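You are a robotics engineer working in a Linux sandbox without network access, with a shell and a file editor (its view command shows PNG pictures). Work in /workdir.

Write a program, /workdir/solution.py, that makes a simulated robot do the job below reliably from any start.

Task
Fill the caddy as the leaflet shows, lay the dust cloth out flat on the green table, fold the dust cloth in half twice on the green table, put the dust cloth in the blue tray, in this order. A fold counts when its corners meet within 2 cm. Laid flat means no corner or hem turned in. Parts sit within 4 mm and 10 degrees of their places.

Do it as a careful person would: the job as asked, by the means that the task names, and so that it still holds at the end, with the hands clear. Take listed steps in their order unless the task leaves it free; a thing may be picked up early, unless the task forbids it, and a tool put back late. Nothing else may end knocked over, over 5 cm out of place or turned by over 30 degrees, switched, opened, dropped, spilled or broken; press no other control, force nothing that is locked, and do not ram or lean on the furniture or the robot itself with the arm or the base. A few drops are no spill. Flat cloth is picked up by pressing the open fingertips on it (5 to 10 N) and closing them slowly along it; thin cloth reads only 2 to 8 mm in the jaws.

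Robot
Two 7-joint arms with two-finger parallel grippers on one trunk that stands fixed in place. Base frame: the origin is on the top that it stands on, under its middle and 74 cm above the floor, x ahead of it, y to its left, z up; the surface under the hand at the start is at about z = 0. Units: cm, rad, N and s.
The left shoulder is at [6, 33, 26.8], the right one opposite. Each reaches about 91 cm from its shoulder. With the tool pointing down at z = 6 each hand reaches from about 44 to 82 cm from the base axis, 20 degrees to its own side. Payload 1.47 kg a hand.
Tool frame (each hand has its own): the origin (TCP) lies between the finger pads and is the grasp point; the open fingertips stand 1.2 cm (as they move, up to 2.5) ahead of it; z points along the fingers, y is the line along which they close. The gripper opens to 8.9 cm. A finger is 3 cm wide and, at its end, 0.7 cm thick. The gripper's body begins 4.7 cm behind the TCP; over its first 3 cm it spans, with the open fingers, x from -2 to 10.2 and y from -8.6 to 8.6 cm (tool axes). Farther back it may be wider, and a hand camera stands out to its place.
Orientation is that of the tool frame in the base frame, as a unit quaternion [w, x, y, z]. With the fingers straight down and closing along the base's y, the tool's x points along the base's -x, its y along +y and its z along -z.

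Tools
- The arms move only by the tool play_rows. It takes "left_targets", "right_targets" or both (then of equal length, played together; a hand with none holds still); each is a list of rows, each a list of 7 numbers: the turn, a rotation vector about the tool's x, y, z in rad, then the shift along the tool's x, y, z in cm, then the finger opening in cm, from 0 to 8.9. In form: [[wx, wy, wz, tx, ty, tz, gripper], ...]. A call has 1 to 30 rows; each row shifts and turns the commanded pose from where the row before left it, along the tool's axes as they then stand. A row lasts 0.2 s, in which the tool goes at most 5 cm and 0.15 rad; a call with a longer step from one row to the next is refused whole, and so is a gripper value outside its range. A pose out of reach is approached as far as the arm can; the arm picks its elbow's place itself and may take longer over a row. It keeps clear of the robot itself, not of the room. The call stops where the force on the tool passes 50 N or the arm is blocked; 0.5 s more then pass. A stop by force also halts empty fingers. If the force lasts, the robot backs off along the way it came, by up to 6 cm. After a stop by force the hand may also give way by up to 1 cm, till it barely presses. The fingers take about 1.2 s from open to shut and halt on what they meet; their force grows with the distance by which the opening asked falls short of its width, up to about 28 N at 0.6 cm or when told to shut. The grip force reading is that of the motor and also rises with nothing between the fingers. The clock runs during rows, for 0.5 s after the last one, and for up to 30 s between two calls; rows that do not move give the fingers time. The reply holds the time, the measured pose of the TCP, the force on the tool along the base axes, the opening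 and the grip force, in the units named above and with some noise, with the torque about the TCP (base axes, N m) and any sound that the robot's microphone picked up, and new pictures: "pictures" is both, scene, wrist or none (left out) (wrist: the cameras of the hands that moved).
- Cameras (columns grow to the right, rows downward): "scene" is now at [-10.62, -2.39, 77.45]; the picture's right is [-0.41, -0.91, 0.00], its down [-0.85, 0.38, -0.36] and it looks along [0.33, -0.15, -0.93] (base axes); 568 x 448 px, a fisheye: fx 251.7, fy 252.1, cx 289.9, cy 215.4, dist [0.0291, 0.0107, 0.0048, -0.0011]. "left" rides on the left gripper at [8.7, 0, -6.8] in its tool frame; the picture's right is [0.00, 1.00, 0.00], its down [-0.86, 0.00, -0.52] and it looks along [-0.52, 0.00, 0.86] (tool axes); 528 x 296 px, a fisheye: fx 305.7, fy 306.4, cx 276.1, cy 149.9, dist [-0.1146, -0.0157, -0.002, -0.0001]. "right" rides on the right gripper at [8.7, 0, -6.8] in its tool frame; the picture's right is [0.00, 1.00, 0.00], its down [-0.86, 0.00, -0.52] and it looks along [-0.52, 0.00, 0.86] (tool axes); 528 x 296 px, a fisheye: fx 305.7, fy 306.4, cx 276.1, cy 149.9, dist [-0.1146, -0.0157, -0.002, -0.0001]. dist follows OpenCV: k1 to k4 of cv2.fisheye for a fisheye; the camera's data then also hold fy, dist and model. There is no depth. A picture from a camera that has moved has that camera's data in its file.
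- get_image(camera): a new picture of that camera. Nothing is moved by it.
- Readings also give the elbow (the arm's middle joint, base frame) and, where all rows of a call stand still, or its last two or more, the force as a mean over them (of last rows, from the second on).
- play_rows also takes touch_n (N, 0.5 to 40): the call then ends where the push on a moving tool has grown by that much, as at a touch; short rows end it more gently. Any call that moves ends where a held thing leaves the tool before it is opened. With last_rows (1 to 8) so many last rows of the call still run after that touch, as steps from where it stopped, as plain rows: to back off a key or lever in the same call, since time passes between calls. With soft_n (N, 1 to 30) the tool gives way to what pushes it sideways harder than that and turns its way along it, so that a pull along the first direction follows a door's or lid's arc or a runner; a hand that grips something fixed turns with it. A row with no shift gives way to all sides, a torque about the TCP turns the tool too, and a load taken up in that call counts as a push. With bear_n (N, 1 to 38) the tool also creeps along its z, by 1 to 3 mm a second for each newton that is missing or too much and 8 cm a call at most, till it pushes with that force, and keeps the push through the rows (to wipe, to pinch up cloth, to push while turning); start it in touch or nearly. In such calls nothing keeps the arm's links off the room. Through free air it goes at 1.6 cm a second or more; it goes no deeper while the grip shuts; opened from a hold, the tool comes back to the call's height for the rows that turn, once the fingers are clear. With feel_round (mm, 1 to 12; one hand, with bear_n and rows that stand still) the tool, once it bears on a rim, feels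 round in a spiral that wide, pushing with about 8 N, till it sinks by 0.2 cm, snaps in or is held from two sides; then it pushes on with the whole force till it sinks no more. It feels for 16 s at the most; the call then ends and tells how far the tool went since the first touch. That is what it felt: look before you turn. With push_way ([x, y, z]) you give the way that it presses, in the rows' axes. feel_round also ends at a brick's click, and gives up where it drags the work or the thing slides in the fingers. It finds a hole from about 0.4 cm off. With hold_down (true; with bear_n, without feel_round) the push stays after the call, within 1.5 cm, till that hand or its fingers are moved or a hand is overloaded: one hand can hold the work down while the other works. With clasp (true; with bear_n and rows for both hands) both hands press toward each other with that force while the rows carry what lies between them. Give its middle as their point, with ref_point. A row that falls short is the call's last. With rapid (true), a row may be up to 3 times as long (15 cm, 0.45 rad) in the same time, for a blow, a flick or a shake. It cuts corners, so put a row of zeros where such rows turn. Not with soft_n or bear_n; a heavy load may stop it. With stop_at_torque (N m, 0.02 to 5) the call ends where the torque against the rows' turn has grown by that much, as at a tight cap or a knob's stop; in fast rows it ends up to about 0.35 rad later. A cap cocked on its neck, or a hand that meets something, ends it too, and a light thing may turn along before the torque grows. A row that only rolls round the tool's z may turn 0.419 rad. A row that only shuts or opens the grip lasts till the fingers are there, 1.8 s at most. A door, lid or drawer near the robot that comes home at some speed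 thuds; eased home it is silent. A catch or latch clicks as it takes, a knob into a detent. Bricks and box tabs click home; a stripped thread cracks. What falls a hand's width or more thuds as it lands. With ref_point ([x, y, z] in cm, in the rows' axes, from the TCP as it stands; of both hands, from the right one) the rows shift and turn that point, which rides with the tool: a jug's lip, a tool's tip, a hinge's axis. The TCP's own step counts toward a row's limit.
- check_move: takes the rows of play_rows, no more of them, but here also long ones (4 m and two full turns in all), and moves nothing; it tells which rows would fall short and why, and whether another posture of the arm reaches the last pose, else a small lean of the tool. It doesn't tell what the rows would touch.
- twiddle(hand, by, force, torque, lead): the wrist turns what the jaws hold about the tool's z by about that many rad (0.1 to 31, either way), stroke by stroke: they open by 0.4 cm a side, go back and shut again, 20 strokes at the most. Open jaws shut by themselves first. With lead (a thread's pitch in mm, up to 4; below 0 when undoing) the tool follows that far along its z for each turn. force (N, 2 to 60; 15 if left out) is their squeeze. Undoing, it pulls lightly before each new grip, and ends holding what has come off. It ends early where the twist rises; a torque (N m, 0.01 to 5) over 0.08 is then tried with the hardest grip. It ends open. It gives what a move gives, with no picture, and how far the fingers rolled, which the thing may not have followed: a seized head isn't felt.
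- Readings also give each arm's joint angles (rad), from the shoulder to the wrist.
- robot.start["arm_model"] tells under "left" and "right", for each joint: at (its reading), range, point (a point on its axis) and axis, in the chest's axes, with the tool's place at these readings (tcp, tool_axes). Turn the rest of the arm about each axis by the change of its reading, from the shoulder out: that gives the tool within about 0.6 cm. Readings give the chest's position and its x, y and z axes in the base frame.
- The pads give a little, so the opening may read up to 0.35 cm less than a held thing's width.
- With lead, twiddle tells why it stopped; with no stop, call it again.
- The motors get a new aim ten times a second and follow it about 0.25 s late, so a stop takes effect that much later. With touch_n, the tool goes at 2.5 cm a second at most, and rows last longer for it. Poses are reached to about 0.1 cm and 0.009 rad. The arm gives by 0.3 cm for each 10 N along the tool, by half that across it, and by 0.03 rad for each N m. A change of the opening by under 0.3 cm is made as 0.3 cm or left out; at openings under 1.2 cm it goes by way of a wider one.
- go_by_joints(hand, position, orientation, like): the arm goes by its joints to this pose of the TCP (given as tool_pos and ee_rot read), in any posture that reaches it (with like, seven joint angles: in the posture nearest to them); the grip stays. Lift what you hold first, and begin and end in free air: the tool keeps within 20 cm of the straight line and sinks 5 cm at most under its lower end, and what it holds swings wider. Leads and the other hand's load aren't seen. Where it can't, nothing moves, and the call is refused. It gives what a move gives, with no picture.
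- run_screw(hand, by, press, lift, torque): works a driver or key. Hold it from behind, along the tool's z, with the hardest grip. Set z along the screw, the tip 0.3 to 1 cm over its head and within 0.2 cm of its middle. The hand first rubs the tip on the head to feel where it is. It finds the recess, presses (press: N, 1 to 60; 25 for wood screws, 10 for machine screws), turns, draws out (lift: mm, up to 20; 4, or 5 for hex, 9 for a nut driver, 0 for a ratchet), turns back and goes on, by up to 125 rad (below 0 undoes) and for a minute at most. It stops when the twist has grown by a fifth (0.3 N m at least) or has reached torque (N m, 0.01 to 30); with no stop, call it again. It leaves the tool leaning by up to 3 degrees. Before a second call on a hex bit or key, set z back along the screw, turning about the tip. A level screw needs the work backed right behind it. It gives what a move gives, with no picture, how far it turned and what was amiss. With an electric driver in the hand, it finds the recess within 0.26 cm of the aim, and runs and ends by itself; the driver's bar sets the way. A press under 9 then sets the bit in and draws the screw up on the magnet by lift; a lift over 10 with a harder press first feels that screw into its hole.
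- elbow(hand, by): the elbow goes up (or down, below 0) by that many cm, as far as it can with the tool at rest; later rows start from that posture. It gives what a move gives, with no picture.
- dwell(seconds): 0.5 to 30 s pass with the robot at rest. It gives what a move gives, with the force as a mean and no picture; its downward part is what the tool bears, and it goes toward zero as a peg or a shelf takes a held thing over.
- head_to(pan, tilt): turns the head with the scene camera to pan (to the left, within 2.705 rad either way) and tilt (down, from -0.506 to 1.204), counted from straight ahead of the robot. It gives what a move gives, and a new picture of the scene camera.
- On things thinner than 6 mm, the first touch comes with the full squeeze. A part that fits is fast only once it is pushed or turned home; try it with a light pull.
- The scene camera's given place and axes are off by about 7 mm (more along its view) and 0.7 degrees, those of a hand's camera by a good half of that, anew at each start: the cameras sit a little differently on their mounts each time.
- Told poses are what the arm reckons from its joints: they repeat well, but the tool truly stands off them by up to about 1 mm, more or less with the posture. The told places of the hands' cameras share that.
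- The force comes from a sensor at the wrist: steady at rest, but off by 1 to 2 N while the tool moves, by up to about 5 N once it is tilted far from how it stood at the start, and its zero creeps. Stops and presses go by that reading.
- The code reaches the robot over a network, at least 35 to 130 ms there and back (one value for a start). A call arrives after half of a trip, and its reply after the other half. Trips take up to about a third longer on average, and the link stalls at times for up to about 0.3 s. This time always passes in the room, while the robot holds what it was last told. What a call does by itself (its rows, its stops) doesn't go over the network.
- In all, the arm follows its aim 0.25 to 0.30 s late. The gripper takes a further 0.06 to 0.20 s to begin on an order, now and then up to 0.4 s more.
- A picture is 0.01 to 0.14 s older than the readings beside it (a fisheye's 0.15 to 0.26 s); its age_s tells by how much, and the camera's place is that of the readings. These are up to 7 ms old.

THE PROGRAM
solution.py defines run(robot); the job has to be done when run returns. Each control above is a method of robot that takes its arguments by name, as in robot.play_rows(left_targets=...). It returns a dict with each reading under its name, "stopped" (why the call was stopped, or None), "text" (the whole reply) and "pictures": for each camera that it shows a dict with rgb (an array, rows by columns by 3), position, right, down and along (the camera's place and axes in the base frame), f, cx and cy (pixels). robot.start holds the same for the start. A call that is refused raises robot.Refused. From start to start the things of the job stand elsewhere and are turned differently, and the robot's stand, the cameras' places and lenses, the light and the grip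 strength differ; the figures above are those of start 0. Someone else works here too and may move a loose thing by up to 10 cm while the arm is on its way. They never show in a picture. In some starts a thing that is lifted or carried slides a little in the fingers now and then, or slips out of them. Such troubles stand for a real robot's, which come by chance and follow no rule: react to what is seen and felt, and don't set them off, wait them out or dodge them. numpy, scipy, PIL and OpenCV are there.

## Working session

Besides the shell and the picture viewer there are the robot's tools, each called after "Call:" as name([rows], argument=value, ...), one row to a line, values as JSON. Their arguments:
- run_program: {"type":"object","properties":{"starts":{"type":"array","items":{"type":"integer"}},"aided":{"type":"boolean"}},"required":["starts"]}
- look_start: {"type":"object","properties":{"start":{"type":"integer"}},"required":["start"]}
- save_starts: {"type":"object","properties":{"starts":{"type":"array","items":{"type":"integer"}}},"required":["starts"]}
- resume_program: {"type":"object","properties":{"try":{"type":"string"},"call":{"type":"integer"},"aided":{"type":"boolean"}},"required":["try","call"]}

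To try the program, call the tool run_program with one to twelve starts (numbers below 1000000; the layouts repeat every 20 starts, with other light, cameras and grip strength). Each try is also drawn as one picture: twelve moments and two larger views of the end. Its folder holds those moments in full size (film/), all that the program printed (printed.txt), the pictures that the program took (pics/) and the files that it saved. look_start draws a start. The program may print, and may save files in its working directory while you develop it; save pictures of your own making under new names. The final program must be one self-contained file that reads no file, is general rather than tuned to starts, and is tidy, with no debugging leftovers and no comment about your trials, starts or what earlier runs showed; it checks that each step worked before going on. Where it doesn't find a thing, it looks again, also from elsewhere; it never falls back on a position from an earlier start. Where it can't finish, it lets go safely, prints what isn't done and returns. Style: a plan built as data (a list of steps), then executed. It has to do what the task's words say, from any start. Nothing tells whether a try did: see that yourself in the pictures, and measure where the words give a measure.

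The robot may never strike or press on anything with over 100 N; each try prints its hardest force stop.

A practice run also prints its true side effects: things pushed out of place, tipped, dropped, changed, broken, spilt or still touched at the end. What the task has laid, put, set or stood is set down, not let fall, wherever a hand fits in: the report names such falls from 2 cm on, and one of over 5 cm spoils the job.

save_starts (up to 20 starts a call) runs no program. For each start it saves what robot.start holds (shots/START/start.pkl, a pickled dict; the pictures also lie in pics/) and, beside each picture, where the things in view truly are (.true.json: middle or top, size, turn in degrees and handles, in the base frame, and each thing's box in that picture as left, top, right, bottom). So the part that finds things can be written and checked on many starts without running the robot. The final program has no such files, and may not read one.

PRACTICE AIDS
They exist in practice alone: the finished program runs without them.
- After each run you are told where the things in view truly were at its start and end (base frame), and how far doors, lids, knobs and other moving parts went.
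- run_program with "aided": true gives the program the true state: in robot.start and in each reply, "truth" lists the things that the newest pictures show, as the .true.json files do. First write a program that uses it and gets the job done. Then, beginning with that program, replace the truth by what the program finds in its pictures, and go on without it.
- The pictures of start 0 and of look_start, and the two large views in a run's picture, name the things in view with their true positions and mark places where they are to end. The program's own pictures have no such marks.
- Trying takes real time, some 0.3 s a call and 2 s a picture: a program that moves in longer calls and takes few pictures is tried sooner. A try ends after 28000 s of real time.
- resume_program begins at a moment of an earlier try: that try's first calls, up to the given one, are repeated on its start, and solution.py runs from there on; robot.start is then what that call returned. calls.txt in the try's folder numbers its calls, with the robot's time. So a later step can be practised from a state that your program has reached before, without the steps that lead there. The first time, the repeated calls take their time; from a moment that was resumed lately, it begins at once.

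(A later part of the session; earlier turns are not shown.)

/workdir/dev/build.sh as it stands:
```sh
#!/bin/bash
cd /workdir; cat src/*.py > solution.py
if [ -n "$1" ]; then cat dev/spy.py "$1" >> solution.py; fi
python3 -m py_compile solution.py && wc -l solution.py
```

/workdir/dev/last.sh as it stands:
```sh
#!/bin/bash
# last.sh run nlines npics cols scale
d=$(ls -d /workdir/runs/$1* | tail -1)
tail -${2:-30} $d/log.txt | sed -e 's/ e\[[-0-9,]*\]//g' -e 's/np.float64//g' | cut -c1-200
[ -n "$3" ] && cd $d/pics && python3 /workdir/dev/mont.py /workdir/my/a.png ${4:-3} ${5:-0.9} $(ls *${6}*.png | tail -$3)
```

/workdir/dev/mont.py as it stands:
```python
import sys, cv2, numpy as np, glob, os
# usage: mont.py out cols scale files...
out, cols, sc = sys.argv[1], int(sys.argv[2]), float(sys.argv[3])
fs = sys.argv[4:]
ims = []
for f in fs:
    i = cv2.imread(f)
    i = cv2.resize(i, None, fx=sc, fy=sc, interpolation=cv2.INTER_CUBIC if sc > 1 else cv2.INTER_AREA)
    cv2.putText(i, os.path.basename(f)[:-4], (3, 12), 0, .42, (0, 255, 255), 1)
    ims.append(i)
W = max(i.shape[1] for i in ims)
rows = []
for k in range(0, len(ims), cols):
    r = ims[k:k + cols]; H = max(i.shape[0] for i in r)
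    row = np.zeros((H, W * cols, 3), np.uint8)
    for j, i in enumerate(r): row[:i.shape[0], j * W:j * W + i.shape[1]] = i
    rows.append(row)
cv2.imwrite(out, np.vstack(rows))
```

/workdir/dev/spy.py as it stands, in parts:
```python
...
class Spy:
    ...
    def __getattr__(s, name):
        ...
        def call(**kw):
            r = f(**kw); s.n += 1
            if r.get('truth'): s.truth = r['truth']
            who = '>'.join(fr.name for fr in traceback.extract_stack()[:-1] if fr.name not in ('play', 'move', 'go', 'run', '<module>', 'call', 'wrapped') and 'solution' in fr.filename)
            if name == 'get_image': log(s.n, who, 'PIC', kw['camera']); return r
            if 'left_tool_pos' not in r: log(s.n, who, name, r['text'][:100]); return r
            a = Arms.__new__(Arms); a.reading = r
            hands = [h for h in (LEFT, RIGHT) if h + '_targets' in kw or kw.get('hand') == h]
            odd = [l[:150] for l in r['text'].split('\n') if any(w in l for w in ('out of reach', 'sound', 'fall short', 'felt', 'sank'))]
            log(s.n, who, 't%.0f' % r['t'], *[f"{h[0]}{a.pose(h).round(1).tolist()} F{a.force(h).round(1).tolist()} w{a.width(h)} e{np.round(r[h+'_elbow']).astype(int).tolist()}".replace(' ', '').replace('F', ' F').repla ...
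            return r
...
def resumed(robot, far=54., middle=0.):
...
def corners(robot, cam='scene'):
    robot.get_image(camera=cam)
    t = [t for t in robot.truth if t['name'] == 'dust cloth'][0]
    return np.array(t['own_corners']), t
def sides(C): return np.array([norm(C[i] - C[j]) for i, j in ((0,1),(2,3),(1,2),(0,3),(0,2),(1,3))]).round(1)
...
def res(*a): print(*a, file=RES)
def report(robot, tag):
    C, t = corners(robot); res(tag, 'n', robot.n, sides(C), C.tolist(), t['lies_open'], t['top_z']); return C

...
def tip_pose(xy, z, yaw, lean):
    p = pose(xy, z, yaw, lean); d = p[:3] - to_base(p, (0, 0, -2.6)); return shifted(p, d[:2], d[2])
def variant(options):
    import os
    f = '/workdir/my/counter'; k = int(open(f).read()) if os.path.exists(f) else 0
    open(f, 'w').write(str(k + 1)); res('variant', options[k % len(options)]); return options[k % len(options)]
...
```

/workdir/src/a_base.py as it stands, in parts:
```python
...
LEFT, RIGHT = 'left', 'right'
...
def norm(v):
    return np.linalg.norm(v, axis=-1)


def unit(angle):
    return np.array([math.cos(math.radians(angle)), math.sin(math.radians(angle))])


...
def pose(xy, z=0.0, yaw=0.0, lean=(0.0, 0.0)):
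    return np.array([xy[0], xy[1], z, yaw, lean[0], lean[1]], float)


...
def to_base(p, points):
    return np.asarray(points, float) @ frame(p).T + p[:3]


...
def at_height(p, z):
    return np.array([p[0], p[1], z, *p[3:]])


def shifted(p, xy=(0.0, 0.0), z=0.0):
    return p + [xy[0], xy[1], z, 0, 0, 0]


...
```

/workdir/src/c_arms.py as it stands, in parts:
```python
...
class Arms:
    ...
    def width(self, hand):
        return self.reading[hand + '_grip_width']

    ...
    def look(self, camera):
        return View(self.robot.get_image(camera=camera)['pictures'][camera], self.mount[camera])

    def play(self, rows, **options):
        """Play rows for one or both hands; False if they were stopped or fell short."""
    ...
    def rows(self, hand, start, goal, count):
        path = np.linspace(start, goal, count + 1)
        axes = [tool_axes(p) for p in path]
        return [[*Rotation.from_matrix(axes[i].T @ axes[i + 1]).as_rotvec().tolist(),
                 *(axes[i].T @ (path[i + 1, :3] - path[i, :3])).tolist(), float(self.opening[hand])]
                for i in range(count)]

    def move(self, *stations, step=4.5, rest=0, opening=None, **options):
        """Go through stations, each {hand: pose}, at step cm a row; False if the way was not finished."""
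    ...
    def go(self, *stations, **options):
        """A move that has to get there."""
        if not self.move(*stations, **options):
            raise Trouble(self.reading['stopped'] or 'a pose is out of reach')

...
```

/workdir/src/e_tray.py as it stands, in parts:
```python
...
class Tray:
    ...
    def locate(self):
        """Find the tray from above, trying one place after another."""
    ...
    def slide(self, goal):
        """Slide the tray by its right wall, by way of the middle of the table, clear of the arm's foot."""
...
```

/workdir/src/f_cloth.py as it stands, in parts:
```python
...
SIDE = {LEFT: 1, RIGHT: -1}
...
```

Call:
resume_program(try="028_start3", call=158, aided=true)

```text
start 3: the program ran to its end; ended at 384 s after 24 calls; force stops 0; side effects: none; picture: runs/038_start3/film.png
truly, at the start (base frame, cm): touch-up caddy middle [24.1, -62.4, 2.7], turned 83.0 degrees; green paint sample middle [42.5, -78.0, 3.0], turned 52.0 degrees; blue paint sample middle [43.0, -42.0, 3.0], turned -106.0 degrees; yellow paint sample middle [36.9, -57.7, 3.0], turned -135.0 degrees; small tape roll middle [47.8, -59.2, 1.2], turned -169.0 degrees; round sash brush middle [46.0, -53.0, 6.9], turned 90.0 degrees; dust cloth middle [29.3, -24.2, 2.4], its own corners [[40.2, -14.4, 0.5], [27.5, -13.0, 0.1], [23.5, -18.0, 0.1], [27.0, -32.5, 0.5]], 22% lying open; green table top [24.0, -20.0, 0.0], turned 90.0 degrees; blue tray top [23.3, 9.7, 0.4], turned 94.0 degrees; leaflet middle [5.2, -69.0, 13.3], turned 90.0 degrees; blue tray middle [23.3, 9.7, 1.8], turned 94.0 degrees
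truly, at the end (base frame, cm): touch-up caddy middle [24.1, -62.4, 2.7], turned 83.0 degrees; green paint sample middle [42.5, -78.0, 3.0], turned 52.0 degrees; blue paint sample middle [43.0, -42.0, 3.0], turned -106.0 degrees; yellow paint sample middle [36.9, -57.7, 3.0], turned -135.0 degrees; small tape roll middle [47.8, -59.2, 1.2], turned -169.0 degrees; round sash brush middle [46.0, -53.0, 6.9], turned 90.0 degrees; dust cloth middle [36.4, -2.9, 1.2], its own corners [[30.7, -15.8, 0.1], [38.5, -11.9, 0.1], [32.2, -11.5, 0.2], [31.6, -10.0, 0.3]], 26% lying open; green table top [24.0, -20.0, 0.0], turned 90.0 degrees; blue tray middle [32.7, 42.0, 1.8], turned 90.0 degrees
```

```bash
cd /workdir/runs && cat 03[6-8]*/res.txt | cut -c1-200 && python3 - <<'EOF'
import cv2, numpy as np, glob
cols=[]
for d in sorted(glob.glob('03[6-8]*')):
    fs=[f for f in sorted(glob.glob(d+'/pics/*_right.png'))][-9:]
    cols.append(np.vstack([cv2.resize(cv2.imread(f)[90:250,130:430],None,fx=1.3,fy=1.3,interpolation=cv2.INTER_CUBIC) for f in [fs[i] for i in (1,2,3,4,5,7,8)]]))
cv2.imwrite('/workdir/my/a.png',np.hstack(cols))
EOF
```

```text
variant (5.6, 7, 4.4)
3.7 [3.6, 3.68] 2.96 [1.3 0.7 0.7 0.9]
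1.9 [1.88, 1.88] 3.18 [2.6 0.6 0.9 1.4]
0.0 [0.68, 0.52] 3.24 [3.3 0.6 1.8 2.2]
[0.68, 0.52]
hang n 16 [12.9  1.   9.   3.2  4.1 10. ] [[21.4, -16.3, 8.4], [29.4, -10.5, 0.1], [23.8, -15.4, 5.2], [23.0, -15.7, 5.7]] 0.1 17.9
laid n 19 [7.4 0.4 6.3 2.2 2.2 6.7] [[36.6, -16.7, 0.6], [35.4, -9.4, 0.1], [34.7, -15.7, 0.3], [34.5, -16.0, 0.2]] 0.23 3.6
opened n 24 [7.3 0.4 6.6 2.  1.8 6.9] [[34.5, -16.4, 0.4], [34.6, -9.1, 0.1], [33.0, -15.5, 0.1], [32.6, -15.7, 0.1]] 0.24 3.2
variant (5.6, 7, 2.2)
3.7 [3.4, 3.76] 2.89 [1.  0.8 0.9 1. ]
1.9 [1.92, 1.88] 3.04 [2.2 1.3 1.4 1.6]
0.0 [1.24, 0.44] 3.05 [3.4 0.6 0.8 2.2]
[0.36, 0.4]
hang n 16 [5.2 2.5 0.4 2.5 5.1 2.7] [[21.4, -16.4, 6.1], [23.0, -15.1, 1.3], [22.8, -15.5, 1.3], [22.1, -16.0, 3.7]] 0.07 18.5
laid n 19 [3.9 2.  0.6 2.4 4.3 1.7] [[34.8, -16.7, 0.7], [31.1, -15.5, 0.1], [30.6, -15.8, 0.3], [32.5, -16.5, 0.2]] 0.24 4.0
opened n 24 [3.4 1.6 0.6 2.2 3.7 1.3] [[32.8, -16.4, 0.6], [29.7, -15.2, 0.1], [29.2, -15.5, 0.3], [30.7, -16.1, 0.2]] 0.27 2.6
variant (4, 4, 0.6)
2.7 [2.68, 2.72] 2.97 [0.4 0.4 0.5 0.5]
1.3 [1.2, 1.12] 3.01 [3.2 0.3 0.4 0.4]
0.0 [0.48, 0.76] 3.21 [3.5 0.3 0.4 0.4]
[0.48, 0.24]
hang n 16 [6.7 0.7 3.3 9.4 9.4 3.1] [[22.2, -17.0, 4.9], [25.4, -12.9, 0.6], [28.6, -12.0, 0.2], [28.1, -11.5, 0.1]] 0.13 17.1
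laid n 19 [8.  1.7 6.3 6.4 4.7 6.7] [[33.0, -16.4, 0.1], [39.3, -11.5, 0.1], [33.1, -11.8, 1.1], [32.9, -10.1, 1.4]] 0.24 4.6
opened n 24 [8.7 1.6 6.3 5.9 4.6 7.2] [[30.7, -15.8, 0.1], [38.5, -11.9, 0.1], [32.2, -11.5, 0.2], [31.6, -10.0, 0.3]] 0.26 3.8
```

View /workdir/my/a.png

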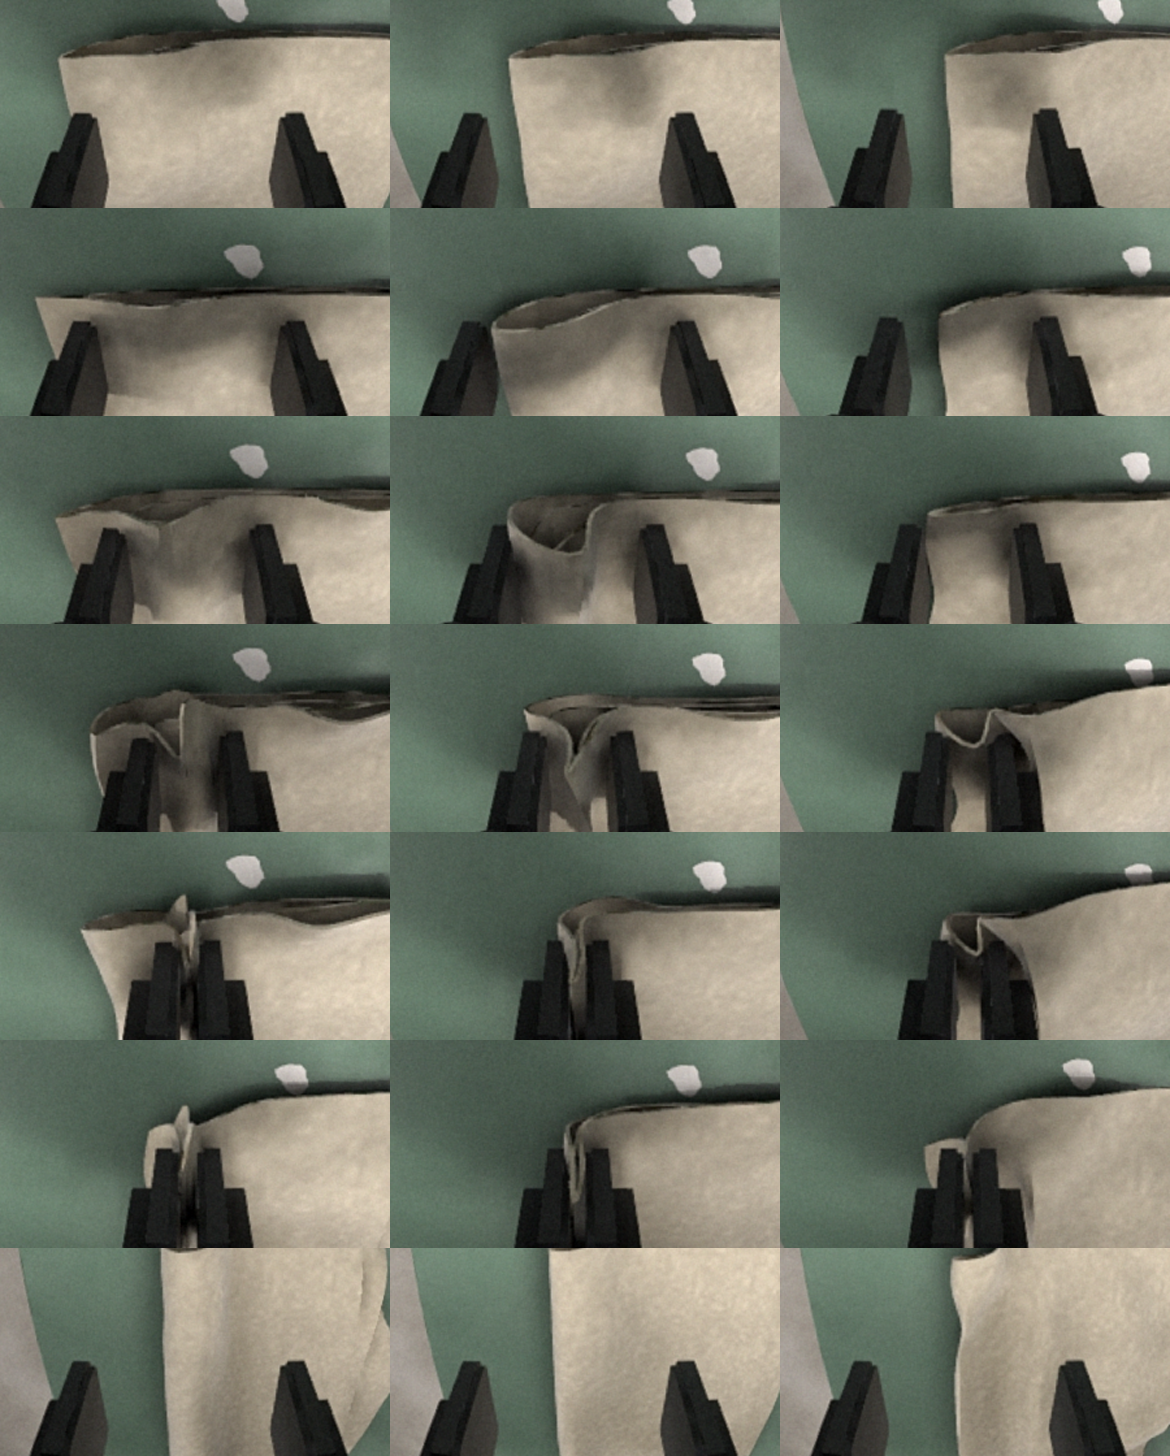

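```bash
cd /workdir
cat > dev/tail_g.py <<'EOF'
def reach_of(o): return np.interp(o, (0, 2.8, 4.4, 5.9, 7.3, 8.9), (2.6, 2.6, 2.45, 2.2, 1.85, 1.2))
def nose_pose(xy, z, way, pitch, o):
    """hand pose by the tip of its leading (lower) finger; fingers point back against way"""
    p = pose(xy, z, way + 270, -unit(way) * pitch)
    return np.concatenate([to_base(p, (0, -o / 2, reach_of(o))), p[3:]])
def glide(arms, stations, step=1.0, **options):
    """stations: (poses, opening); opening changes along the way"""
    now = {h: arms.pose(h) for h in SIDE}; rows = {h: [] for h in SIDE}
    for poses, o in stations:
        n = max(math.ceil(max(norm((poses[h] - now[h])[:3]) / step, norm((poses[h] - now[h])[3:]) / 6, abs(o - arms.opening[h]) / 0.8, 1)) for h in SIDE)
        for h in SIDE:
            r = arms.rows(h, now[h], poses[h], n)
            for row, oo in zip(r, np.linspace(arms.opening[h], o, n + 1)[1:]): row[6] = float(oo)
            rows[h] += r; arms.opening[h] = o
        now = poses
    return arms.play(rows, **options)
def run(robot):
    robot, arms, tray, c = resumed(robot)
    edge = 53.0
    C = report(robot, 'start')
    arms.go({LEFT: pose((45, 20), 16, 180), RIGHT: pose((42, -14), 14, 180)}, {RIGHT: pose((42, -14), 14, 270), LEFT: pose((42, 12), 16, 200)}, opening={h: 0 for h in SIDE})
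    y0 = C[:, 1].mean()
    st = {LEFT: pose((41, y0 + 22.2 - 2.3), 3.4, 270), RIGHT: pose((41, y0 + 2.2), 3.4, 270)}
    arms.go({h: at_height(p, 10) for h, p in st.items()}, {h: at_height(p, 5) for h, p in st.items()}); arms.go(st, step=1)
    arms.move(opening={h: 0 for h in SIDE}, rest=2, bear_n=4)
    arms.move({h: shifted(arms.pose(h), (0, 4.7)) for h in SIDE}, step=0.6, bear_n=4); report(robot, 'along')
    arms.move({h: shifted(arms.pose(h), (4.5, 0)) for h in SIDE}, step=0.6, bear_n=4); report(robot, 'out')
    arms.move({h: shifted(arms.pose(h), (4.7, 0)) for h in SIDE}, step=0.6, bear_n=4); C = report(robot, 'out')
    arms.move({h: at_height(arms.pose(h), 14) for h in SIDE})
    arms.go({RIGHT: pose((55, -22), 8, 100, (0, 25))}); arms.look(RIGHT)
    arms.go({LEFT: pose((35, 25), 20, 180)})
    tray.where = pose((32.7, 42), 0, 90); tray.locate(); tray.slide(pose((33, 26), 0, 90)); res('tray', tray.where)
    y0 = C[:, 1].mean(); ys = {LEFT: y0 + 22.2 - 2.3, RIGHT: y0 + 2.2}
    at = lambda x, z, o, pitch=40: ({h: nose_pose((edge + x, ys[h]), z, 0, pitch, o) for h in SIDE}, o)
    arms.go({LEFT: pose((48, 15), 16, 200), RIGHT: pose((48, -15), 16, 200)}, at(4, 8, 8)[0], opening={h: 8 for h in SIDE})
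    res(glide(arms, [at(4, -3.2, 8), at(0.6, -3.2, 8)], touch_n=8)); arms.look(RIGHT)
    res(glide(arms, [at(0.6, 0.7, 4)], step=0.6)); arms.look(RIGHT)
    res(glide(arms, [at(-0.4, 0.9, 2.5), at(-0.4, 0.9, 0), at(-0.4, 0.9, 0)], step=0.6)); arms.look(RIGHT)
    res([arms.width(h) for h in SIDE]); report(robot, 'gripped')
    arms.go(at(-6, 12, 0, 30)[0], at(-10, 20, 0, 20)[0], step=2.5, rest=3); res([arms.width(h) for h in SIDE]); report(robot, 'hang'); arms.look(RIGHT)
EOF
dev/build.sh dev/tail_g.py; rm -f my/counter
```

```text
1182 solution.py
```

Call:
resume_program(try="028_start3", call=158, aided=true)

```text
start 3: the program ran to its end; ended at 427 s after 39 calls; force stops 0; side effects: kit cloth is still touched; picture: runs/039_start3/film.png
truly, at the start (base frame, cm): touch-up caddy middle [24.1, -62.4, 2.7], turned 83.0 degrees; green paint sample middle [42.5, -78.0, 3.0], turned 52.0 degrees; blue paint sample middle [43.0, -42.0, 3.0], turned -106.0 degrees; yellow paint sample middle [36.9, -57.7, 3.0], turned -135.0 degrees; small tape roll middle [47.8, -59.2, 1.2], turned -169.0 degrees; round sash brush middle [46.0, -53.0, 6.9], turned 90.0 degrees; dust cloth middle [29.3, -24.2, 2.4], its own corners [[40.2, -14.4, 0.5], [27.5, -13.0, 0.1], [23.5, -18.0, 0.1], [27.0, -32.5, 0.5]], 22% lying open; green table top [24.0, -20.0, 0.0], turned 90.0 degrees; blue tray top [23.3, 9.7, 0.4], turned 94.0 degrees; leaflet middle [5.2, -69.0, 13.3], turned 90.0 degrees; blue tray middle [23.3, 9.7, 1.8], turned 94.0 degrees
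truly, at the end (base frame, cm): touch-up caddy middle [24.1, -62.4, 2.7], turned 83.0 degrees; blue paint sample middle [43.0, -42.0, 3.0], turned -106.0 degrees; yellow paint sample middle [36.9, -57.7, 3.0], turned -135.0 degrees; small tape roll middle [47.8, -59.2, 1.2], turned -169.0 degrees; round sash brush middle [46.0, -53.0, 6.9], turned 90.0 degrees; dust cloth middle [42.6, -0.7, 14.8], its own corners [[41.0, -11.7, 9.0], [42.4, -11.0, 8.1], [42.2, -11.2, 7.4], [42.1, -11.4, 7.8]], 7% lying open; green table top [24.0, -20.0, 0.0], turned 90.0 degrees; blue tray top [32.7, 26.2, 0.4], turned 90.0 degrees; blue tray middle [32.7, 26.2, 1.8], turned 90.0 degrees
```

```bash
cd /workdir && cat runs/039*/res.txt | cut -c1-200; dev/last.sh 039 16 6 3 0.9 right
```

```text
start n 1 [1.1 0.5 1.7 1.1 1.2 1.7] [[31.9, -15.9, 0.9], [32.7, -15.9, 0.1], [31.1, -15.4, 0.2], [31.0, -15.9, 0.2]] 0.27 2.2
along n 7 [1.  0.5 1.7 1.1 1.3 1.5] [[32.2, -11.5, 0.9], [32.8, -11.5, 0.1], [31.2, -11.1, 0.2], [31.3, -11.6, 0.2]] 0.26 2.6
out n 9 [1.  0.5 1.7 1.1 1.3 1.4] [[36.4, -11.3, 0.9], [37.0, -11.3, 0.1], [35.4, -10.9, 0.2], [35.6, -11.3, 0.1]] 0.26 2.6
out n 11 [0.9 0.5 1.6 1.1 1.3 1.3] [[41.2, -11.3, 0.9], [41.7, -11.3, 0.1], [40.2, -10.9, 0.2], [40.4, -11.4, 0.1]] 0.25 2.5
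tray [32.92 25.96  0.   91.03  0.    0.  ]
True
True
True
[0.52, 0.72]
gripped n 36 [1.  0.5 1.4 1.2 1.3 1.2] [[41.2, -11.7, 1.0], [41.6, -11.6, 0.1], [40.2, -11.3, 0.2], [40.4, -11.8, 0.1]] 0.25 3.5
[0.48, 0.44]
hang n 38 [1.6 0.4 0.7 1.5 1.8 0.5] [[40.9, -11.7, 9.0], [42.0, -11.0, 8.1], [41.7, -11.2, 7.5], [41.8, -11.4, 7.8]] 0.07 23.3
24 slide>fingers t401 l[33.1,14.4,3.9,180.3,-0.0,0.3] F[-0.4,-0.4,0.0] w3.0 
25 slide>rise t402 l[33.1,14.4,12.0,180.3,0.2,0.1] F[-0.5,-0.6,-0.1] w3.0 
26 slide>locate>rise t403 l[33.2,14.4,19.9,180.3,0.2,0.1] F[-0.7,-0.6,-0.2] w3.0 
27 slide>locate t405 l[28.1,26.0,38.0,180.1,21.8,-0.1] F[-0.3,-0.5,0.3] w3.0 
28 slide>locate>look PIC left
29  t412 l[54.9,8.7,11.7,270.2,-40.1,0.0] F[-1.4,-0.3,-0.8] w7.96 r[55.0,-9.0,11.8,270.1,-40.1,0.1] F[0.0,-0.5,-0.3] w7.96 
30 glide t419 l[51.8,8.8,0.4,270.0,-39.7,-0.2] F[3.8,-0.8,-3.4] w8.04 r[51.7,-9.1,0.5,270.0,-39.8,0.1] F[5.3,0.6,-2.7] w8.08 
31 look PIC right
32 glide t421 l[53.5,8.6,4.0,270.0,-40.2,0.2] F[-1.1,-0.2,-1.0] w4.0 r[53.4,-9.0,3.9,269.7,-40.2,-0.1] F[0.3,-0.1,0.4] w4.04 
33 look PIC right
34 glide t423 l[54.2,8.7,2.9,269.8,-40.2,0.1] F[-1.2,-0.3,-0.4] w0.52 r[54.2,-9.0,2.9,269.9,-40.4,0.4] F[-0.1,-0.1,1.3] w0.72 
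35 look PIC right
36 report>corners PIC scene
37  t427 l[43.8,8.7,22.4,270.0,-19.8,-0.1] F[-1.1,-0.5,-0.5] w0.48 r[43.8,-9.0,22.3,270.1,-20.0,0.1] F[0.1,0.0,0.1] w0.44 
38 report>corners PIC scene
39 look PIC right
```

View /workdir/my/a.png

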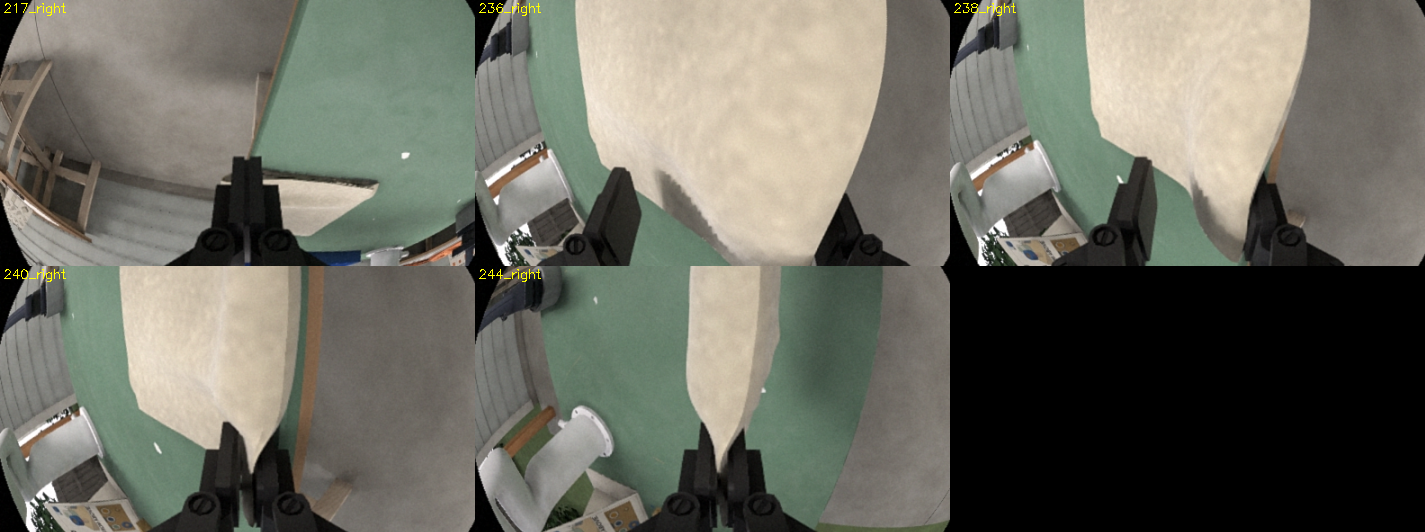

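```bash
cd /workdir
python3 - <<'EOF'
import json,glob
for s in range(20):
    f=glob.glob(f'/workdir/shots/{s}/pics/*scene*.true.json')[0]
    d=json.load(open(f)); d=d if isinstance(d,list) else d.get('things',d)
    t=[t for t in d if t['name']=='green table'][0]; c=[t for t in d if t['name']=='dust cloth'][0]
    print(s,{k:v for k,v in t.items() if k not in('name','box')}, c.get('size'), c.get('middle'))
EOF
sed -n '/^def reach_of/,/^def run/p' dev/tail_g.py | sed '$d' >> dev/spy.py
cat > dev/tail_g.py <<'EOF'
def run(robot):
    robot, arms, tray, c = resumed(robot)
    if variant([0, 1]) == 0:
        now = {h: arms.pose(h) for h in SIDE}; half = (now[LEFT][1] - now[RIGHT][1]) / 2
        def at(xy, z, way, pitch, o=0): return {h: nose_pose(np.array(xy) + unit(way + 90) * SIDE[h] * half, z, way, pitch, o) for h in SIDE}
        tx, ty = 32.7, 26.2
        arms.go(at((40, 8), 20, -30, 20), at((36, 18), 20, -60, 20), at((tx, ty + 8), 19, -90, 20), at((tx, ty + 9), 15, -90, 20), step=2.5, rest=4); report(robot, 'over'); arms.look(RIGHT)
        arms.go(at((tx, ty + 5), 11.5, -90, 25), at((tx, ty - 2), 3.5, -90, 30), at((tx, ty - 3.5), 1.6, -90, 30), step=1.5); report(robot, 'laid'); arms.look(RIGHT)
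        glide(arms, [(at((tx, ty - 5), 1.6, -90, 28, 2.5), 2.5), (at((tx, ty - 7.5), 2.0, -90, 15, 2.5), 2.5), (at((tx, ty - 8.5), 6, -90, 10, 2.5), 2.5)], step=0.6, touch_n=8)
        arms.move({h: at_height(arms.pose(h), 20) for h in SIDE}); report(robot, 'free'); arms.look(RIGHT); arms.look(LEFT)
        return
    edge = 53.5
    C = report(robot, 'start')
    arms.go({LEFT: pose((45, 20), 16, 180), RIGHT: pose((42, -14), 14, 180)}, {RIGHT: pose((42, -14), 14, 270), LEFT: pose((42, 12), 16, 200)}, opening={h: 0 for h in SIDE})
    y0 = C[:, 1].mean()
    st = {LEFT: pose((38, y0 + 22.2 - 2.3), 3.0, 270), RIGHT: pose((38, y0 + 2.2), 3.0, 270)}
    arms.go({h: at_height(p, 10) for h, p in st.items()}, {h: at_height(p, 5) for h, p in st.items()}); arms.go(st, step=1)
    arms.move(opening={h: 0 for h in SIDE}, rest=2, bear_n=4)
    arms.move({h: shifted(arms.pose(h), (4.6, 4.5)) for h in SIDE}, step=0.6, bear_n=4); C = report(robot, 'out')
    arms.move({h: at_height(arms.pose(h), 12) for h in SIDE})
    y0 = C[:, 1].mean(); ys = {LEFT: y0 + 22.2 - 2.3, RIGHT: y0 + 2.0}
    at = lambda x, z, o, pitch=40: ({h: nose_pose((edge + x, ys[h]), z, 0, pitch, o) for h in SIDE}, o)
    arms.go(at(4, 8, 7)[0], opening={h: 7 for h in SIDE}); arms.look(RIGHT)
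    res(glide(arms, [at(4, -2.6, 7), at(0.7, -2.6, 7)], touch_n=8)); arms.look(RIGHT)
    res(glide(arms, [at(0.7, 0.6, 4), at(-0.4, 0.8, 2.5), at(-0.4, 0.8, 0), at(-0.4, 0.8, 0)], step=0.6)); arms.look(RIGHT)
    res([arms.width(h) for h in SIDE]); D = report(robot, 'gripped')
    near = D[[0, 3], 0].mean(); bite = C[[1, 2], 0].mean() - (edge - 0.4); mid = (near + C[[1, 2], 0].mean()) / 2
    at = lambda x, z, o, pitch: ({h: tip_pose((x, ys[h]), z, 270, (-pitch, 0)) for h in SIDE}, o)
    arms.go(at(mid, 15.5 - bite - 1.0, 0, 0)[0], step=1.5); report(robot, 'top'); arms.look(RIGHT)
    arms.go(at(near + bite + 0.3, 1.3, 0, -32)[0], step=1.5); report(robot, 'laid'); arms.look(RIGHT)
    glide(arms, [at(near + bite - 1, 2.2, 2.5, -32), at(near - 1.5, 3.5, 2.5, -25), at(near - 1, 10, 2.5, -10)], step=0.6)
    report(robot, 'free'); arms.look(RIGHT)
EOF
dev/build.sh dev/tail_g.py; rm -f my/counter
```

```text
0 {'top': [24.0, -30.0, 0.0], 'size': [142.0, 58.0], 'yaw': 90.0} None None
1 {'top': [24.0, -30.0, 0.0], 'size': [142.0, 58.0], 'yaw': 90.0} None None
2 {'top': [24.0, -30.0, 0.0], 'size': [142.0, 58.0], 'yaw': 90.0} None None
3 {'top': [24.0, -20.0, 0.0], 'size': [142.0, 58.0], 'yaw': 90.0} None None
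4 {'top': [24.0, -30.0, 0.0], 'size': [142.0, 58.0], 'yaw': 90.0} None None
5 {'top': [24.0, -20.0, 0.0], 'size': [142.0, 58.0], 'yaw': 90.0} None None
6 {'top': [19.0, -25.0, 0.0], 'size': [142.0, 58.0], 'yaw': 90.0} None None
7 {'top': [24.0, -20.0, 0.0], 'size': [142.0, 58.0], 'yaw': 90.0} None None
8 {'top': [24.0, -20.0, 0.0], 'size': [142.0, 58.0], 'yaw': 90.0} None None
9 {'top': [24.0, -20.0, 0.0], 'size': [142.0, 58.0], 'yaw': 90.0} None None
10 {'top': [24.0, -20.0, 0.0], 'size': [142.0, 58.0], 'yaw': 90.0} None None
11 {'top': [24.0, -30.0, 0.0], 'size': [142.0, 58.0], 'yaw': 90.0} None None
12 {'top': [24.0, -20.0, 0.0], 'size': [142.0, 58.0], 'yaw': 90.0} None None
13 {'top': [24.0, -20.0, 0.0], 'size': [142.0, 58.0], 'yaw': 90.0} None None
14 {'top': [24.0, -20.0, 0.0], 'size': [142.0, 58.0], 'yaw': 90.0} None None
15 {'top': [24.0, -30.0, 0.0], 'size': [142.0, 58.0], 'yaw': 90.0} None None
16 {'top': [24.0, -20.0, 0.0], 'size': [142.0, 58.0], 'yaw': 90.0} None None
17 {'top': [24.0, -30.0, 0.0], 'size': [142.0, 58.0], 'yaw': 90.0} None None
18 {'top': [24.0, -20.0, 0.0], 'size': [142.0, 58.0], 'yaw': 90.0} None None
19 {'top': [24.0, -30.0, 0.0], 'size': [142.0, 58.0], 'yaw': 90.0} None None
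1190 solution.py
```

Call:
resume_program(try="039_start3", call=197, aided=true)

```text
start 3: the program ran to its end; ended at 443 s after 11 calls; force stops 0; side effects: none; picture: runs/040_start3/film.png
truly, at the start (base frame, cm): touch-up caddy middle [24.1, -62.4, 2.7], turned 83.0 degrees; green paint sample middle [42.5, -78.0, 3.0], turned 52.0 degrees; blue paint sample middle [43.0, -42.0, 3.0], turned -106.0 degrees; yellow paint sample middle [36.9, -57.7, 3.0], turned -135.0 degrees; small tape roll middle [47.8, -59.2, 1.2], turned -169.0 degrees; round sash brush middle [46.0, -53.0, 6.9], turned 90.0 degrees; dust cloth middle [29.3, -24.2, 2.4], its own corners [[40.2, -14.4, 0.5], [27.5, -13.0, 0.1], [23.5, -18.0, 0.1], [27.0, -32.5, 0.5]], 22% lying open; green table top [24.0, -20.0, 0.0], turned 90.0 degrees; blue tray top [23.3, 9.7, 0.4], turned 94.0 degrees; leaflet middle [5.2, -69.0, 13.3], turned 90.0 degrees; blue tray middle [23.3, 9.7, 1.8], turned 94.0 degrees
truly, at the end (base frame, cm): touch-up caddy middle [24.1, -62.4, 2.7], turned 83.0 degrees; blue paint sample middle [43.0, -42.0, 3.0], turned -106.0 degrees; yellow paint sample middle [36.9, -57.7, 3.0], turned -135.0 degrees; small tape roll middle [47.8, -59.2, 1.2], turned -169.0 degrees; round sash brush middle [46.0, -53.0, 6.9], turned 90.0 degrees; dust cloth middle [32.2, 25.9, 1.0], its own corners [[20.7, 31.7, 1.2], [21.1, 29.4, 0.5], [21.0, 31.6, 0.5], [20.5, 32.2, 0.5]], 26% lying open; green table top [24.0, -20.0, 0.0], turned 90.0 degrees; blue tray top [32.7, 26.2, 0.4], turned 90.0 degrees; blue tray middle [32.7, 26.2, 1.8], turned 90.0 degrees
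```

Call:
resume_program(try="028_start3", call=147, aided=true)

```text
start 3: the program crashed; ended at 355 s after 19 calls; force stops 0; side effects: kit cloth is still touched; picture: runs/041_start3/film.png
truly, at the start (base frame, cm): touch-up caddy middle [24.1, -62.4, 2.7], turned 83.0 degrees; green paint sample middle [42.5, -78.0, 3.0], turned 52.0 degrees; blue paint sample middle [43.0, -42.0, 3.0], turned -106.0 degrees; yellow paint sample middle [36.9, -57.7, 3.0], turned -135.0 degrees; small tape roll middle [47.8, -59.2, 1.2], turned -169.0 degrees; round sash brush middle [46.0, -53.0, 6.9], turned 90.0 degrees; dust cloth middle [29.3, -24.2, 2.4], its own corners [[40.2, -14.4, 0.5], [27.5, -13.0, 0.1], [23.5, -18.0, 0.1], [27.0, -32.5, 0.5]], 22% lying open; green table top [24.0, -20.0, 0.0], turned 90.0 degrees; blue tray top [23.3, 9.7, 0.4], turned 94.0 degrees; leaflet middle [5.2, -69.0, 13.3], turned 90.0 degrees; blue tray middle [23.3, 9.7, 1.8], turned 94.0 degrees
truly, at the end (base frame, cm): touch-up caddy middle [24.1, -62.4, 2.7], turned 83.0 degrees; green paint sample middle [42.5, -78.0, 3.0], turned 52.0 degrees; blue paint sample middle [43.0, -42.0, 3.0], turned -106.0 degrees; yellow paint sample middle [36.9, -57.7, 3.0], turned -135.0 degrees; small tape roll middle [47.8, -59.2, 1.2], turned -169.0 degrees; round sash brush middle [46.0, -53.0, 6.9], turned 90.0 degrees; dust cloth middle [33.4, -0.4, 1.0], its own corners [[25.7, -11.1, 0.6], [28.3, -10.3, 5.2], [28.8, -10.4, 4.6], [25.5, -11.2, 0.1]], 27% lying open; green table top [24.0, -20.0, 0.0], turned 90.0 degrees; blue tray middle [32.7, 42.0, 1.8], turned 90.0 degrees
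Traceback (most recent call last):
  File "solution.py", line 1188, in run
    arms.go(at(near + bite + 0.3, 1.3, 0, -32)[0], step=1.5); report(robot, 'laid'); arms.look(RIGHT)
    ~~~~~~~^^^^^^^^^^^^^^^^^^^^^^^^^^^^^^^^^^^^^^^^^^^^^^^^^
  File "solution.py", line 491, in go
    raise Trouble(self.reading['stopped'] or 'a pose is out of reach')
<run_path>.Trouble: a pose is out of reach
```

```bash
cd /workdir && cat runs/04[01]*/res.txt | cut -c1-200; dev/last.sh 040 14 | grep -v PIC;  dev/last.sh 041 22 | grep -v PIC; python3 dev/mont.py my/a.png 3 0.9 $(ls runs/040*/pics/*{right,left}.png | sort | tail -4) $(ls runs/041*/pics/*right.png | tail -5)
```

```text
variant 0
over n 2 [1.4 0.5 0.8 1.4 1.8 0.5] [[21.4, 37.0, 3.9], [21.9, 36.0, 3.1], [21.8, 36.2, 2.3], [21.6, 36.2, 2.8]] 0.08 18.3
laid n 5 [3.8 0.9 2.3 0.8 1.5 3.1] [[20.9, 33.0, 1.0], [21.3, 29.3, 0.5], [21.2, 31.6, 0.5], [20.8, 32.4, 0.5]] 0.23 5.0
free n 9 [2.4 0.8 2.2 0.9 0.8 2.9] [[20.7, 31.7, 1.2], [21.1, 29.4, 0.5], [21.0, 31.6, 0.5], [20.5, 32.2, 0.5]] 0.26 3.6
variant 1
start n 1 [30.8 31.4  0.5  0.5 31.2 31. ] [[20.9, -15.4, 0.6], [51.7, -15.4, 0.3], [52.1, -15.5, 0.1], [20.7, -15.5, 0.1]] 0.52 1.1
out n 7 [30.4 30.5  0.7  0.6 30.4 30.6] [[25.6, -11.0, 0.6], [56.0, -11.0, -0.7], [55.9, -11.1, -1.4], [25.4, -11.2, 0.1]] 0.51 1.0
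True
True
[1.56, 0.32]
gripped n 15 [29.6 29.1  1.1  0.5 28.9 29.8] [[25.9, -11.2, 0.6], [55.3, -10.3, 3.5], [54.7, -10.4, 2.6], [25.7, -11.3, 0.1]] 0.49 4.0
top n 17 [21.1 21.   0.9  0.5 20.6 21.6] [[25.8, -11.2, 0.6], [41.0, -10.1, 15.2], [41.1, -10.2, 14.3], [25.6, -11.3, 0.1]] 0.29 15.3
1  t434 l[41.5,34.3,17.5,180.2,-0.4,20.1] F[-0.9,-0.3,-0.8] w0.48 r[23.8,34.3,17.3,180.2,0.2,19.8] F[0.3,-0.0,-0.3] w0.44 
4  t437 l[41.6,21.4,3.8,180.0,0.3,29.9] F[-1.7,-0.4,-0.5] w0.48 r[23.8,21.5,4.1,180.1,0.3,30.5] F[0.9,0.8,4.3] w0.44 
7 glide t441 l[41.6,18.5,8.8,179.8,0.1,10.3] F[-0.8,-0.3,-0.4] w2.52 r[23.8,18.4,8.5,179.8,-0.2,9.8] F[0.1,0.0,0.0] w2.52 
8  t443 l[41.6,18.6,20.0,179.8,0.1,10.2] F[-0.7,-0.4,-0.4] w2.52 r[23.8,18.5,20.0,179.8,-0.2,9.8] F[0.2,0.0,0.3] w2.56 
2  t326 l[42.0,12.1,15.9,200.0,0.1,0.2] F[-0.9,-0.5,0.2] w0.0 r[41.9,-14.0,14.0,270.2,-0.1,-0.2] F[-0.1,-0.2,-0.2] w0.0 
3  t329 l[37.9,4.4,5.0,270.0,-0.2,-0.1] F[-0.5,-0.5,0.1] w0.0 r[38.0,-13.2,5.1,270.2,-0.2,-0.2] F[0.1,0.0,-0.1] w0.0 
4  t330 l[38.0,4.5,3.0,270.0,-0.0,-0.0] F[-0.5,-0.4,0.3] w0.0 r[38.0,-13.3,3.0,269.7,-0.2,0.3] F[0.1,-0.5,-0.1] w0.0 
5  t331 l[38.1,4.5,2.7,270.0,-0.0,-0.0] F[-0.5,-0.5,0.3] w0.0 r[38.0,-13.3,2.7,269.7,-0.2,0.3] F[0.2,-0.4,1.0] w0.0 
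6  t334 l[42.7,8.9,2.7,270.0,-0.0,-0.2] F[-1.4,-0.8,2.9] w0.0 r[42.7,-8.8,2.7,269.4,-0.1,0.2] F[-0.6,-1.4,4.7] w0.0 
8  t335 l[42.6,9.0,11.8,270.0,0.1,-0.1] F[-0.5,-0.7,0.0] w0.0 r[42.6,-8.8,11.8,269.6,-0.1,0.2] F[0.1,0.0,-0.1] w0.0 
9  t338 l[56.1,8.9,11.7,269.9,-39.9,0.3] F[-0.8,0.0,-0.8] w7.04 r[56.1,-9.0,11.7,269.7,-40.0,-0.1] F[0.3,-0.2,-0.8] w6.96 
11 glide t344 l[52.8,8.7,1.2,270.0,-39.8,0.1] F[-0.9,-0.1,-0.7] w7.04 r[52.8,-9.1,1.2,270.4,-39.9,-0.1] F[1.0,-0.2,0.2] w6.96 
13 glide t347 l[54.8,8.8,2.8,270.1,-40.0,-0.2] F[-1.1,-0.3,-0.7] w1.56 r[54.7,-9.1,2.7,270.1,-39.8,0.2] F[0.4,-0.1,0.2] w0.32 
16  t351 l[40.9,8.9,14.3,270.0,-0.1,-0.1] F[-0.4,-0.4,-0.1] w1.56 r[40.9,-9.0,14.2,269.8,-0.1,-0.1] F[-0.1,0.0,0.1] w0.32 
19  t355 l[29.8,8.8,5.3,269.9,26.5,0.1] F[-0.1,-0.8,0.7] w1.56 r[28.6,-9.1,4.5,270.3,29.0,0.1] F[0.5,0.0,0.2] w0.32  left hand out of reach, approached as far as the arm can: row 11 (row 11: the arm w
```

View /workdir/my/a.png

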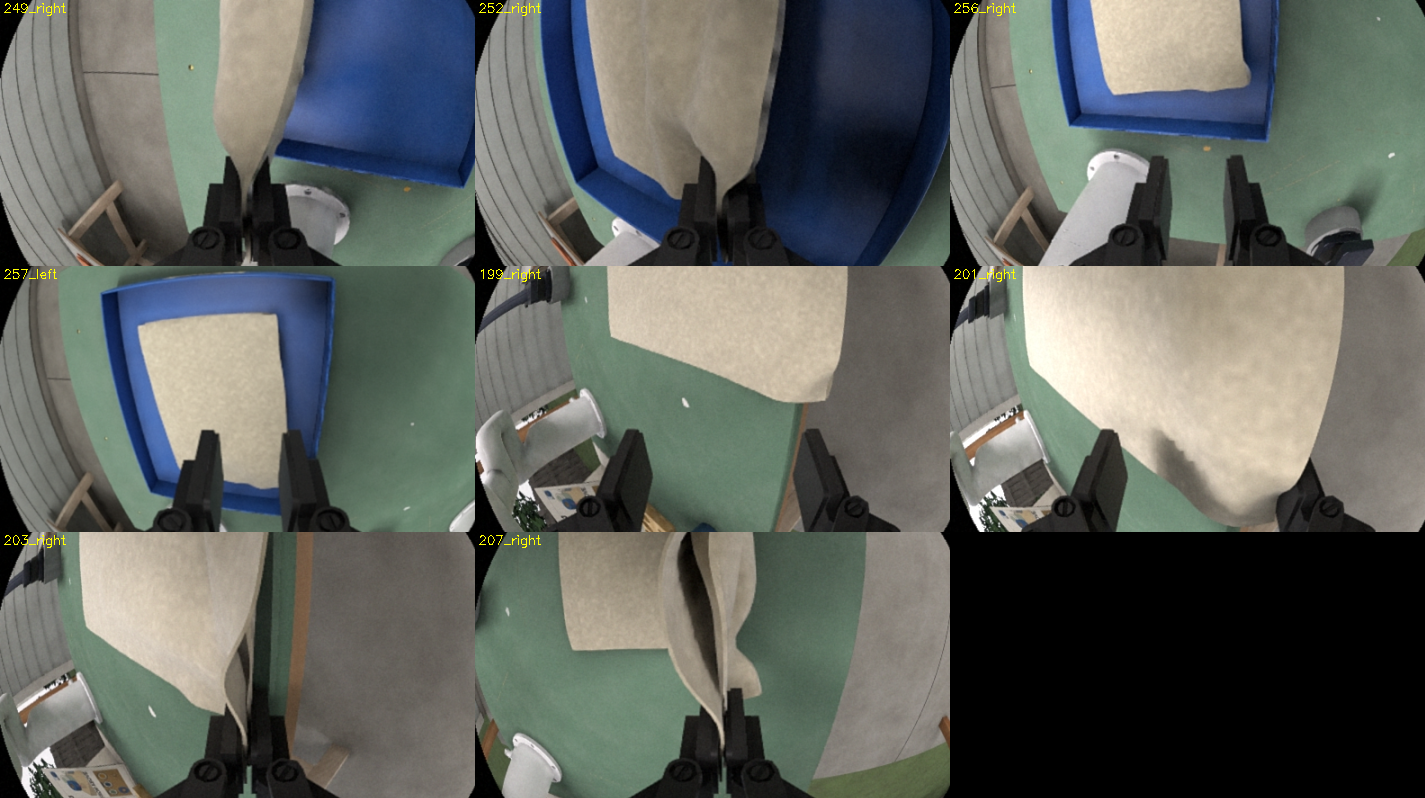

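```bash
cd /workdir && grep -o "left hand out of reach.*" runs/041*/log.txt | head -2; grep -h "row 11" runs/041*/calls.txt runs/041*/printed.txt | head -3
sed -i 's/odd = \[l\[:150\]/odd = [l[l.find("(row"):][:130] if "(row" in l else l[:150]/' dev/spy.py; sed -i 's/cut -c1-200/cut -c1-280/' dev/last.sh
cat > dev/tail_g.py <<'EOF'
def run(robot):
    robot, arms, tray, c = resumed(robot)
    now = {h: arms.pose(h) for h in SIDE}; half = (now[LEFT][1] - now[RIGHT][1]) / 2
    def at(xy, z, way, pitch, o=0): return {h: nose_pose(np.array(xy) + unit(way + 90) * SIDE[h] * half, z, way, pitch, o) for h in SIDE}
    tx, W = 32.7, 37.7
    s = lambda dy, z, pitch, o=0: at((tx, W + dy), z, -90, pitch, o)
    def rep(tag):
        C, t = corners(robot); res(tag, 'L1..4 y', C[[0, 3, 2, 1], 1] - W, 'z', C[[0, 3, 2, 1], 2], 'max', sides(C).max(), [arms.width(h) for h in SIDE], robot.n)
    arms.go(at((40, 8), 20, -30, 20), at((36, 18), 20, -60, 20), s(-8, 19, 20), step=2.5)
    for name, path in (('inside55', [(-2, 17, 55), (-1.5, 14.5, 55), (-6.5, 12, 55), (-13, 5.5, 50), (-16.5, 2, 38)]),
                       ('wall55', [(3, 18.5, 55), (3, 14, 55), (-5, 11.5, 55), (-11.5, 6, 50), (-15.5, 2, 38)]),
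                       ('wall25', [(3, 18.5, 30), (3, 14, 30), (-5, 11.5, 25), (-11.5, 6, 25), (-15.5, 2, 25)]),
                       ('wall55high', [(3, 18.5, 55), (2, 15, 55), (-6, 12.5, 55), (-13, 6, 50), (-15.5, 2.5, 40)])):
        ok = arms.move(s(-8, 17, 30), s(*path[0]), s(*path[1]), step=2.5, rest=3); rep('hang')
        ok = arms.move(*[s(*p) for p in path[2:]], step=1.5) and ok; rep(name + str(ok)); arms.look(RIGHT)
    glide(arms, [(s(-17, 2.3, 35, 2.5), 2.5), (s(-19.5, 2.5, 18, 2.5), 2.5), (s(-20.5, 6, 10, 2.5), 2.5)], step=0.6, touch_n=8)
    arms.move({h: at_height(arms.pose(h), 20) for h in SIDE}); rep('free'); arms.look(LEFT)
EOF
dev/build.sh dev/tail_g.py; rm -f my/counter
```

```text
left hand out of reach, approached as far as the arm can: row 11 (row 11: the arm would meet the robot's body; short by 1.4 cm and 0.052 rad)
1175 solution.py
```

Call:
resume_program(try="039_start3", call=197, aided=true)

```text
start 3: the program ran to its end; ended at 469 s after 25 calls; force stops 0; side effects: none; picture: runs/042_start3/film.png
truly, at the start (base frame, cm): touch-up caddy middle [24.1, -62.4, 2.7], turned 83.0 degrees; green paint sample middle [42.5, -78.0, 3.0], turned 52.0 degrees; blue paint sample middle [43.0, -42.0, 3.0], turned -106.0 degrees; yellow paint sample middle [36.9, -57.7, 3.0], turned -135.0 degrees; small tape roll middle [47.8, -59.2, 1.2], turned -169.0 degrees; round sash brush middle [46.0, -53.0, 6.9], turned 90.0 degrees; dust cloth middle [29.3, -24.2, 2.4], its own corners [[40.2, -14.4, 0.5], [27.5, -13.0, 0.1], [23.5, -18.0, 0.1], [27.0, -32.5, 0.5]], 22% lying open; green table top [24.0, -20.0, 0.0], turned 90.0 degrees; blue tray top [23.3, 9.7, 0.4], turned 94.0 degrees; leaflet middle [5.2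, -69.0, 13.3], turned 90.0 degrees; blue tray middle [23.3, 9.7, 1.8], turned 94.0 degrees
truly, at the end (base frame, cm): touch-up caddy middle [24.1, -62.4, 2.7], turned 83.0 degrees; blue paint sample middle [43.0, -42.0, 3.0], turned -106.0 degrees; yellow paint sample middle [36.9, -57.7, 3.0], turned -135.0 degrees; small tape roll middle [47.8, -59.2, 1.2], turned -169.0 degrees; round sash brush middle [46.0, -53.0, 6.9], turned 90.0 degrees; dust cloth middle [32.2, 26.9, 0.8], its own corners [[21.2, 32.9, 1.3], [21.1, 33.4, 0.5], [21.3, 34.3, 0.6], [21.1, 33.9, 0.7]], 27% lying open; green table top [24.0, -20.0, 0.0], turned 90.0 degrees; blue tray top [32.7, 26.2, 0.4], turned 90.0 degrees; blue tray middle [32.7, 26.2, 1.8], turned 90.0 degrees
```

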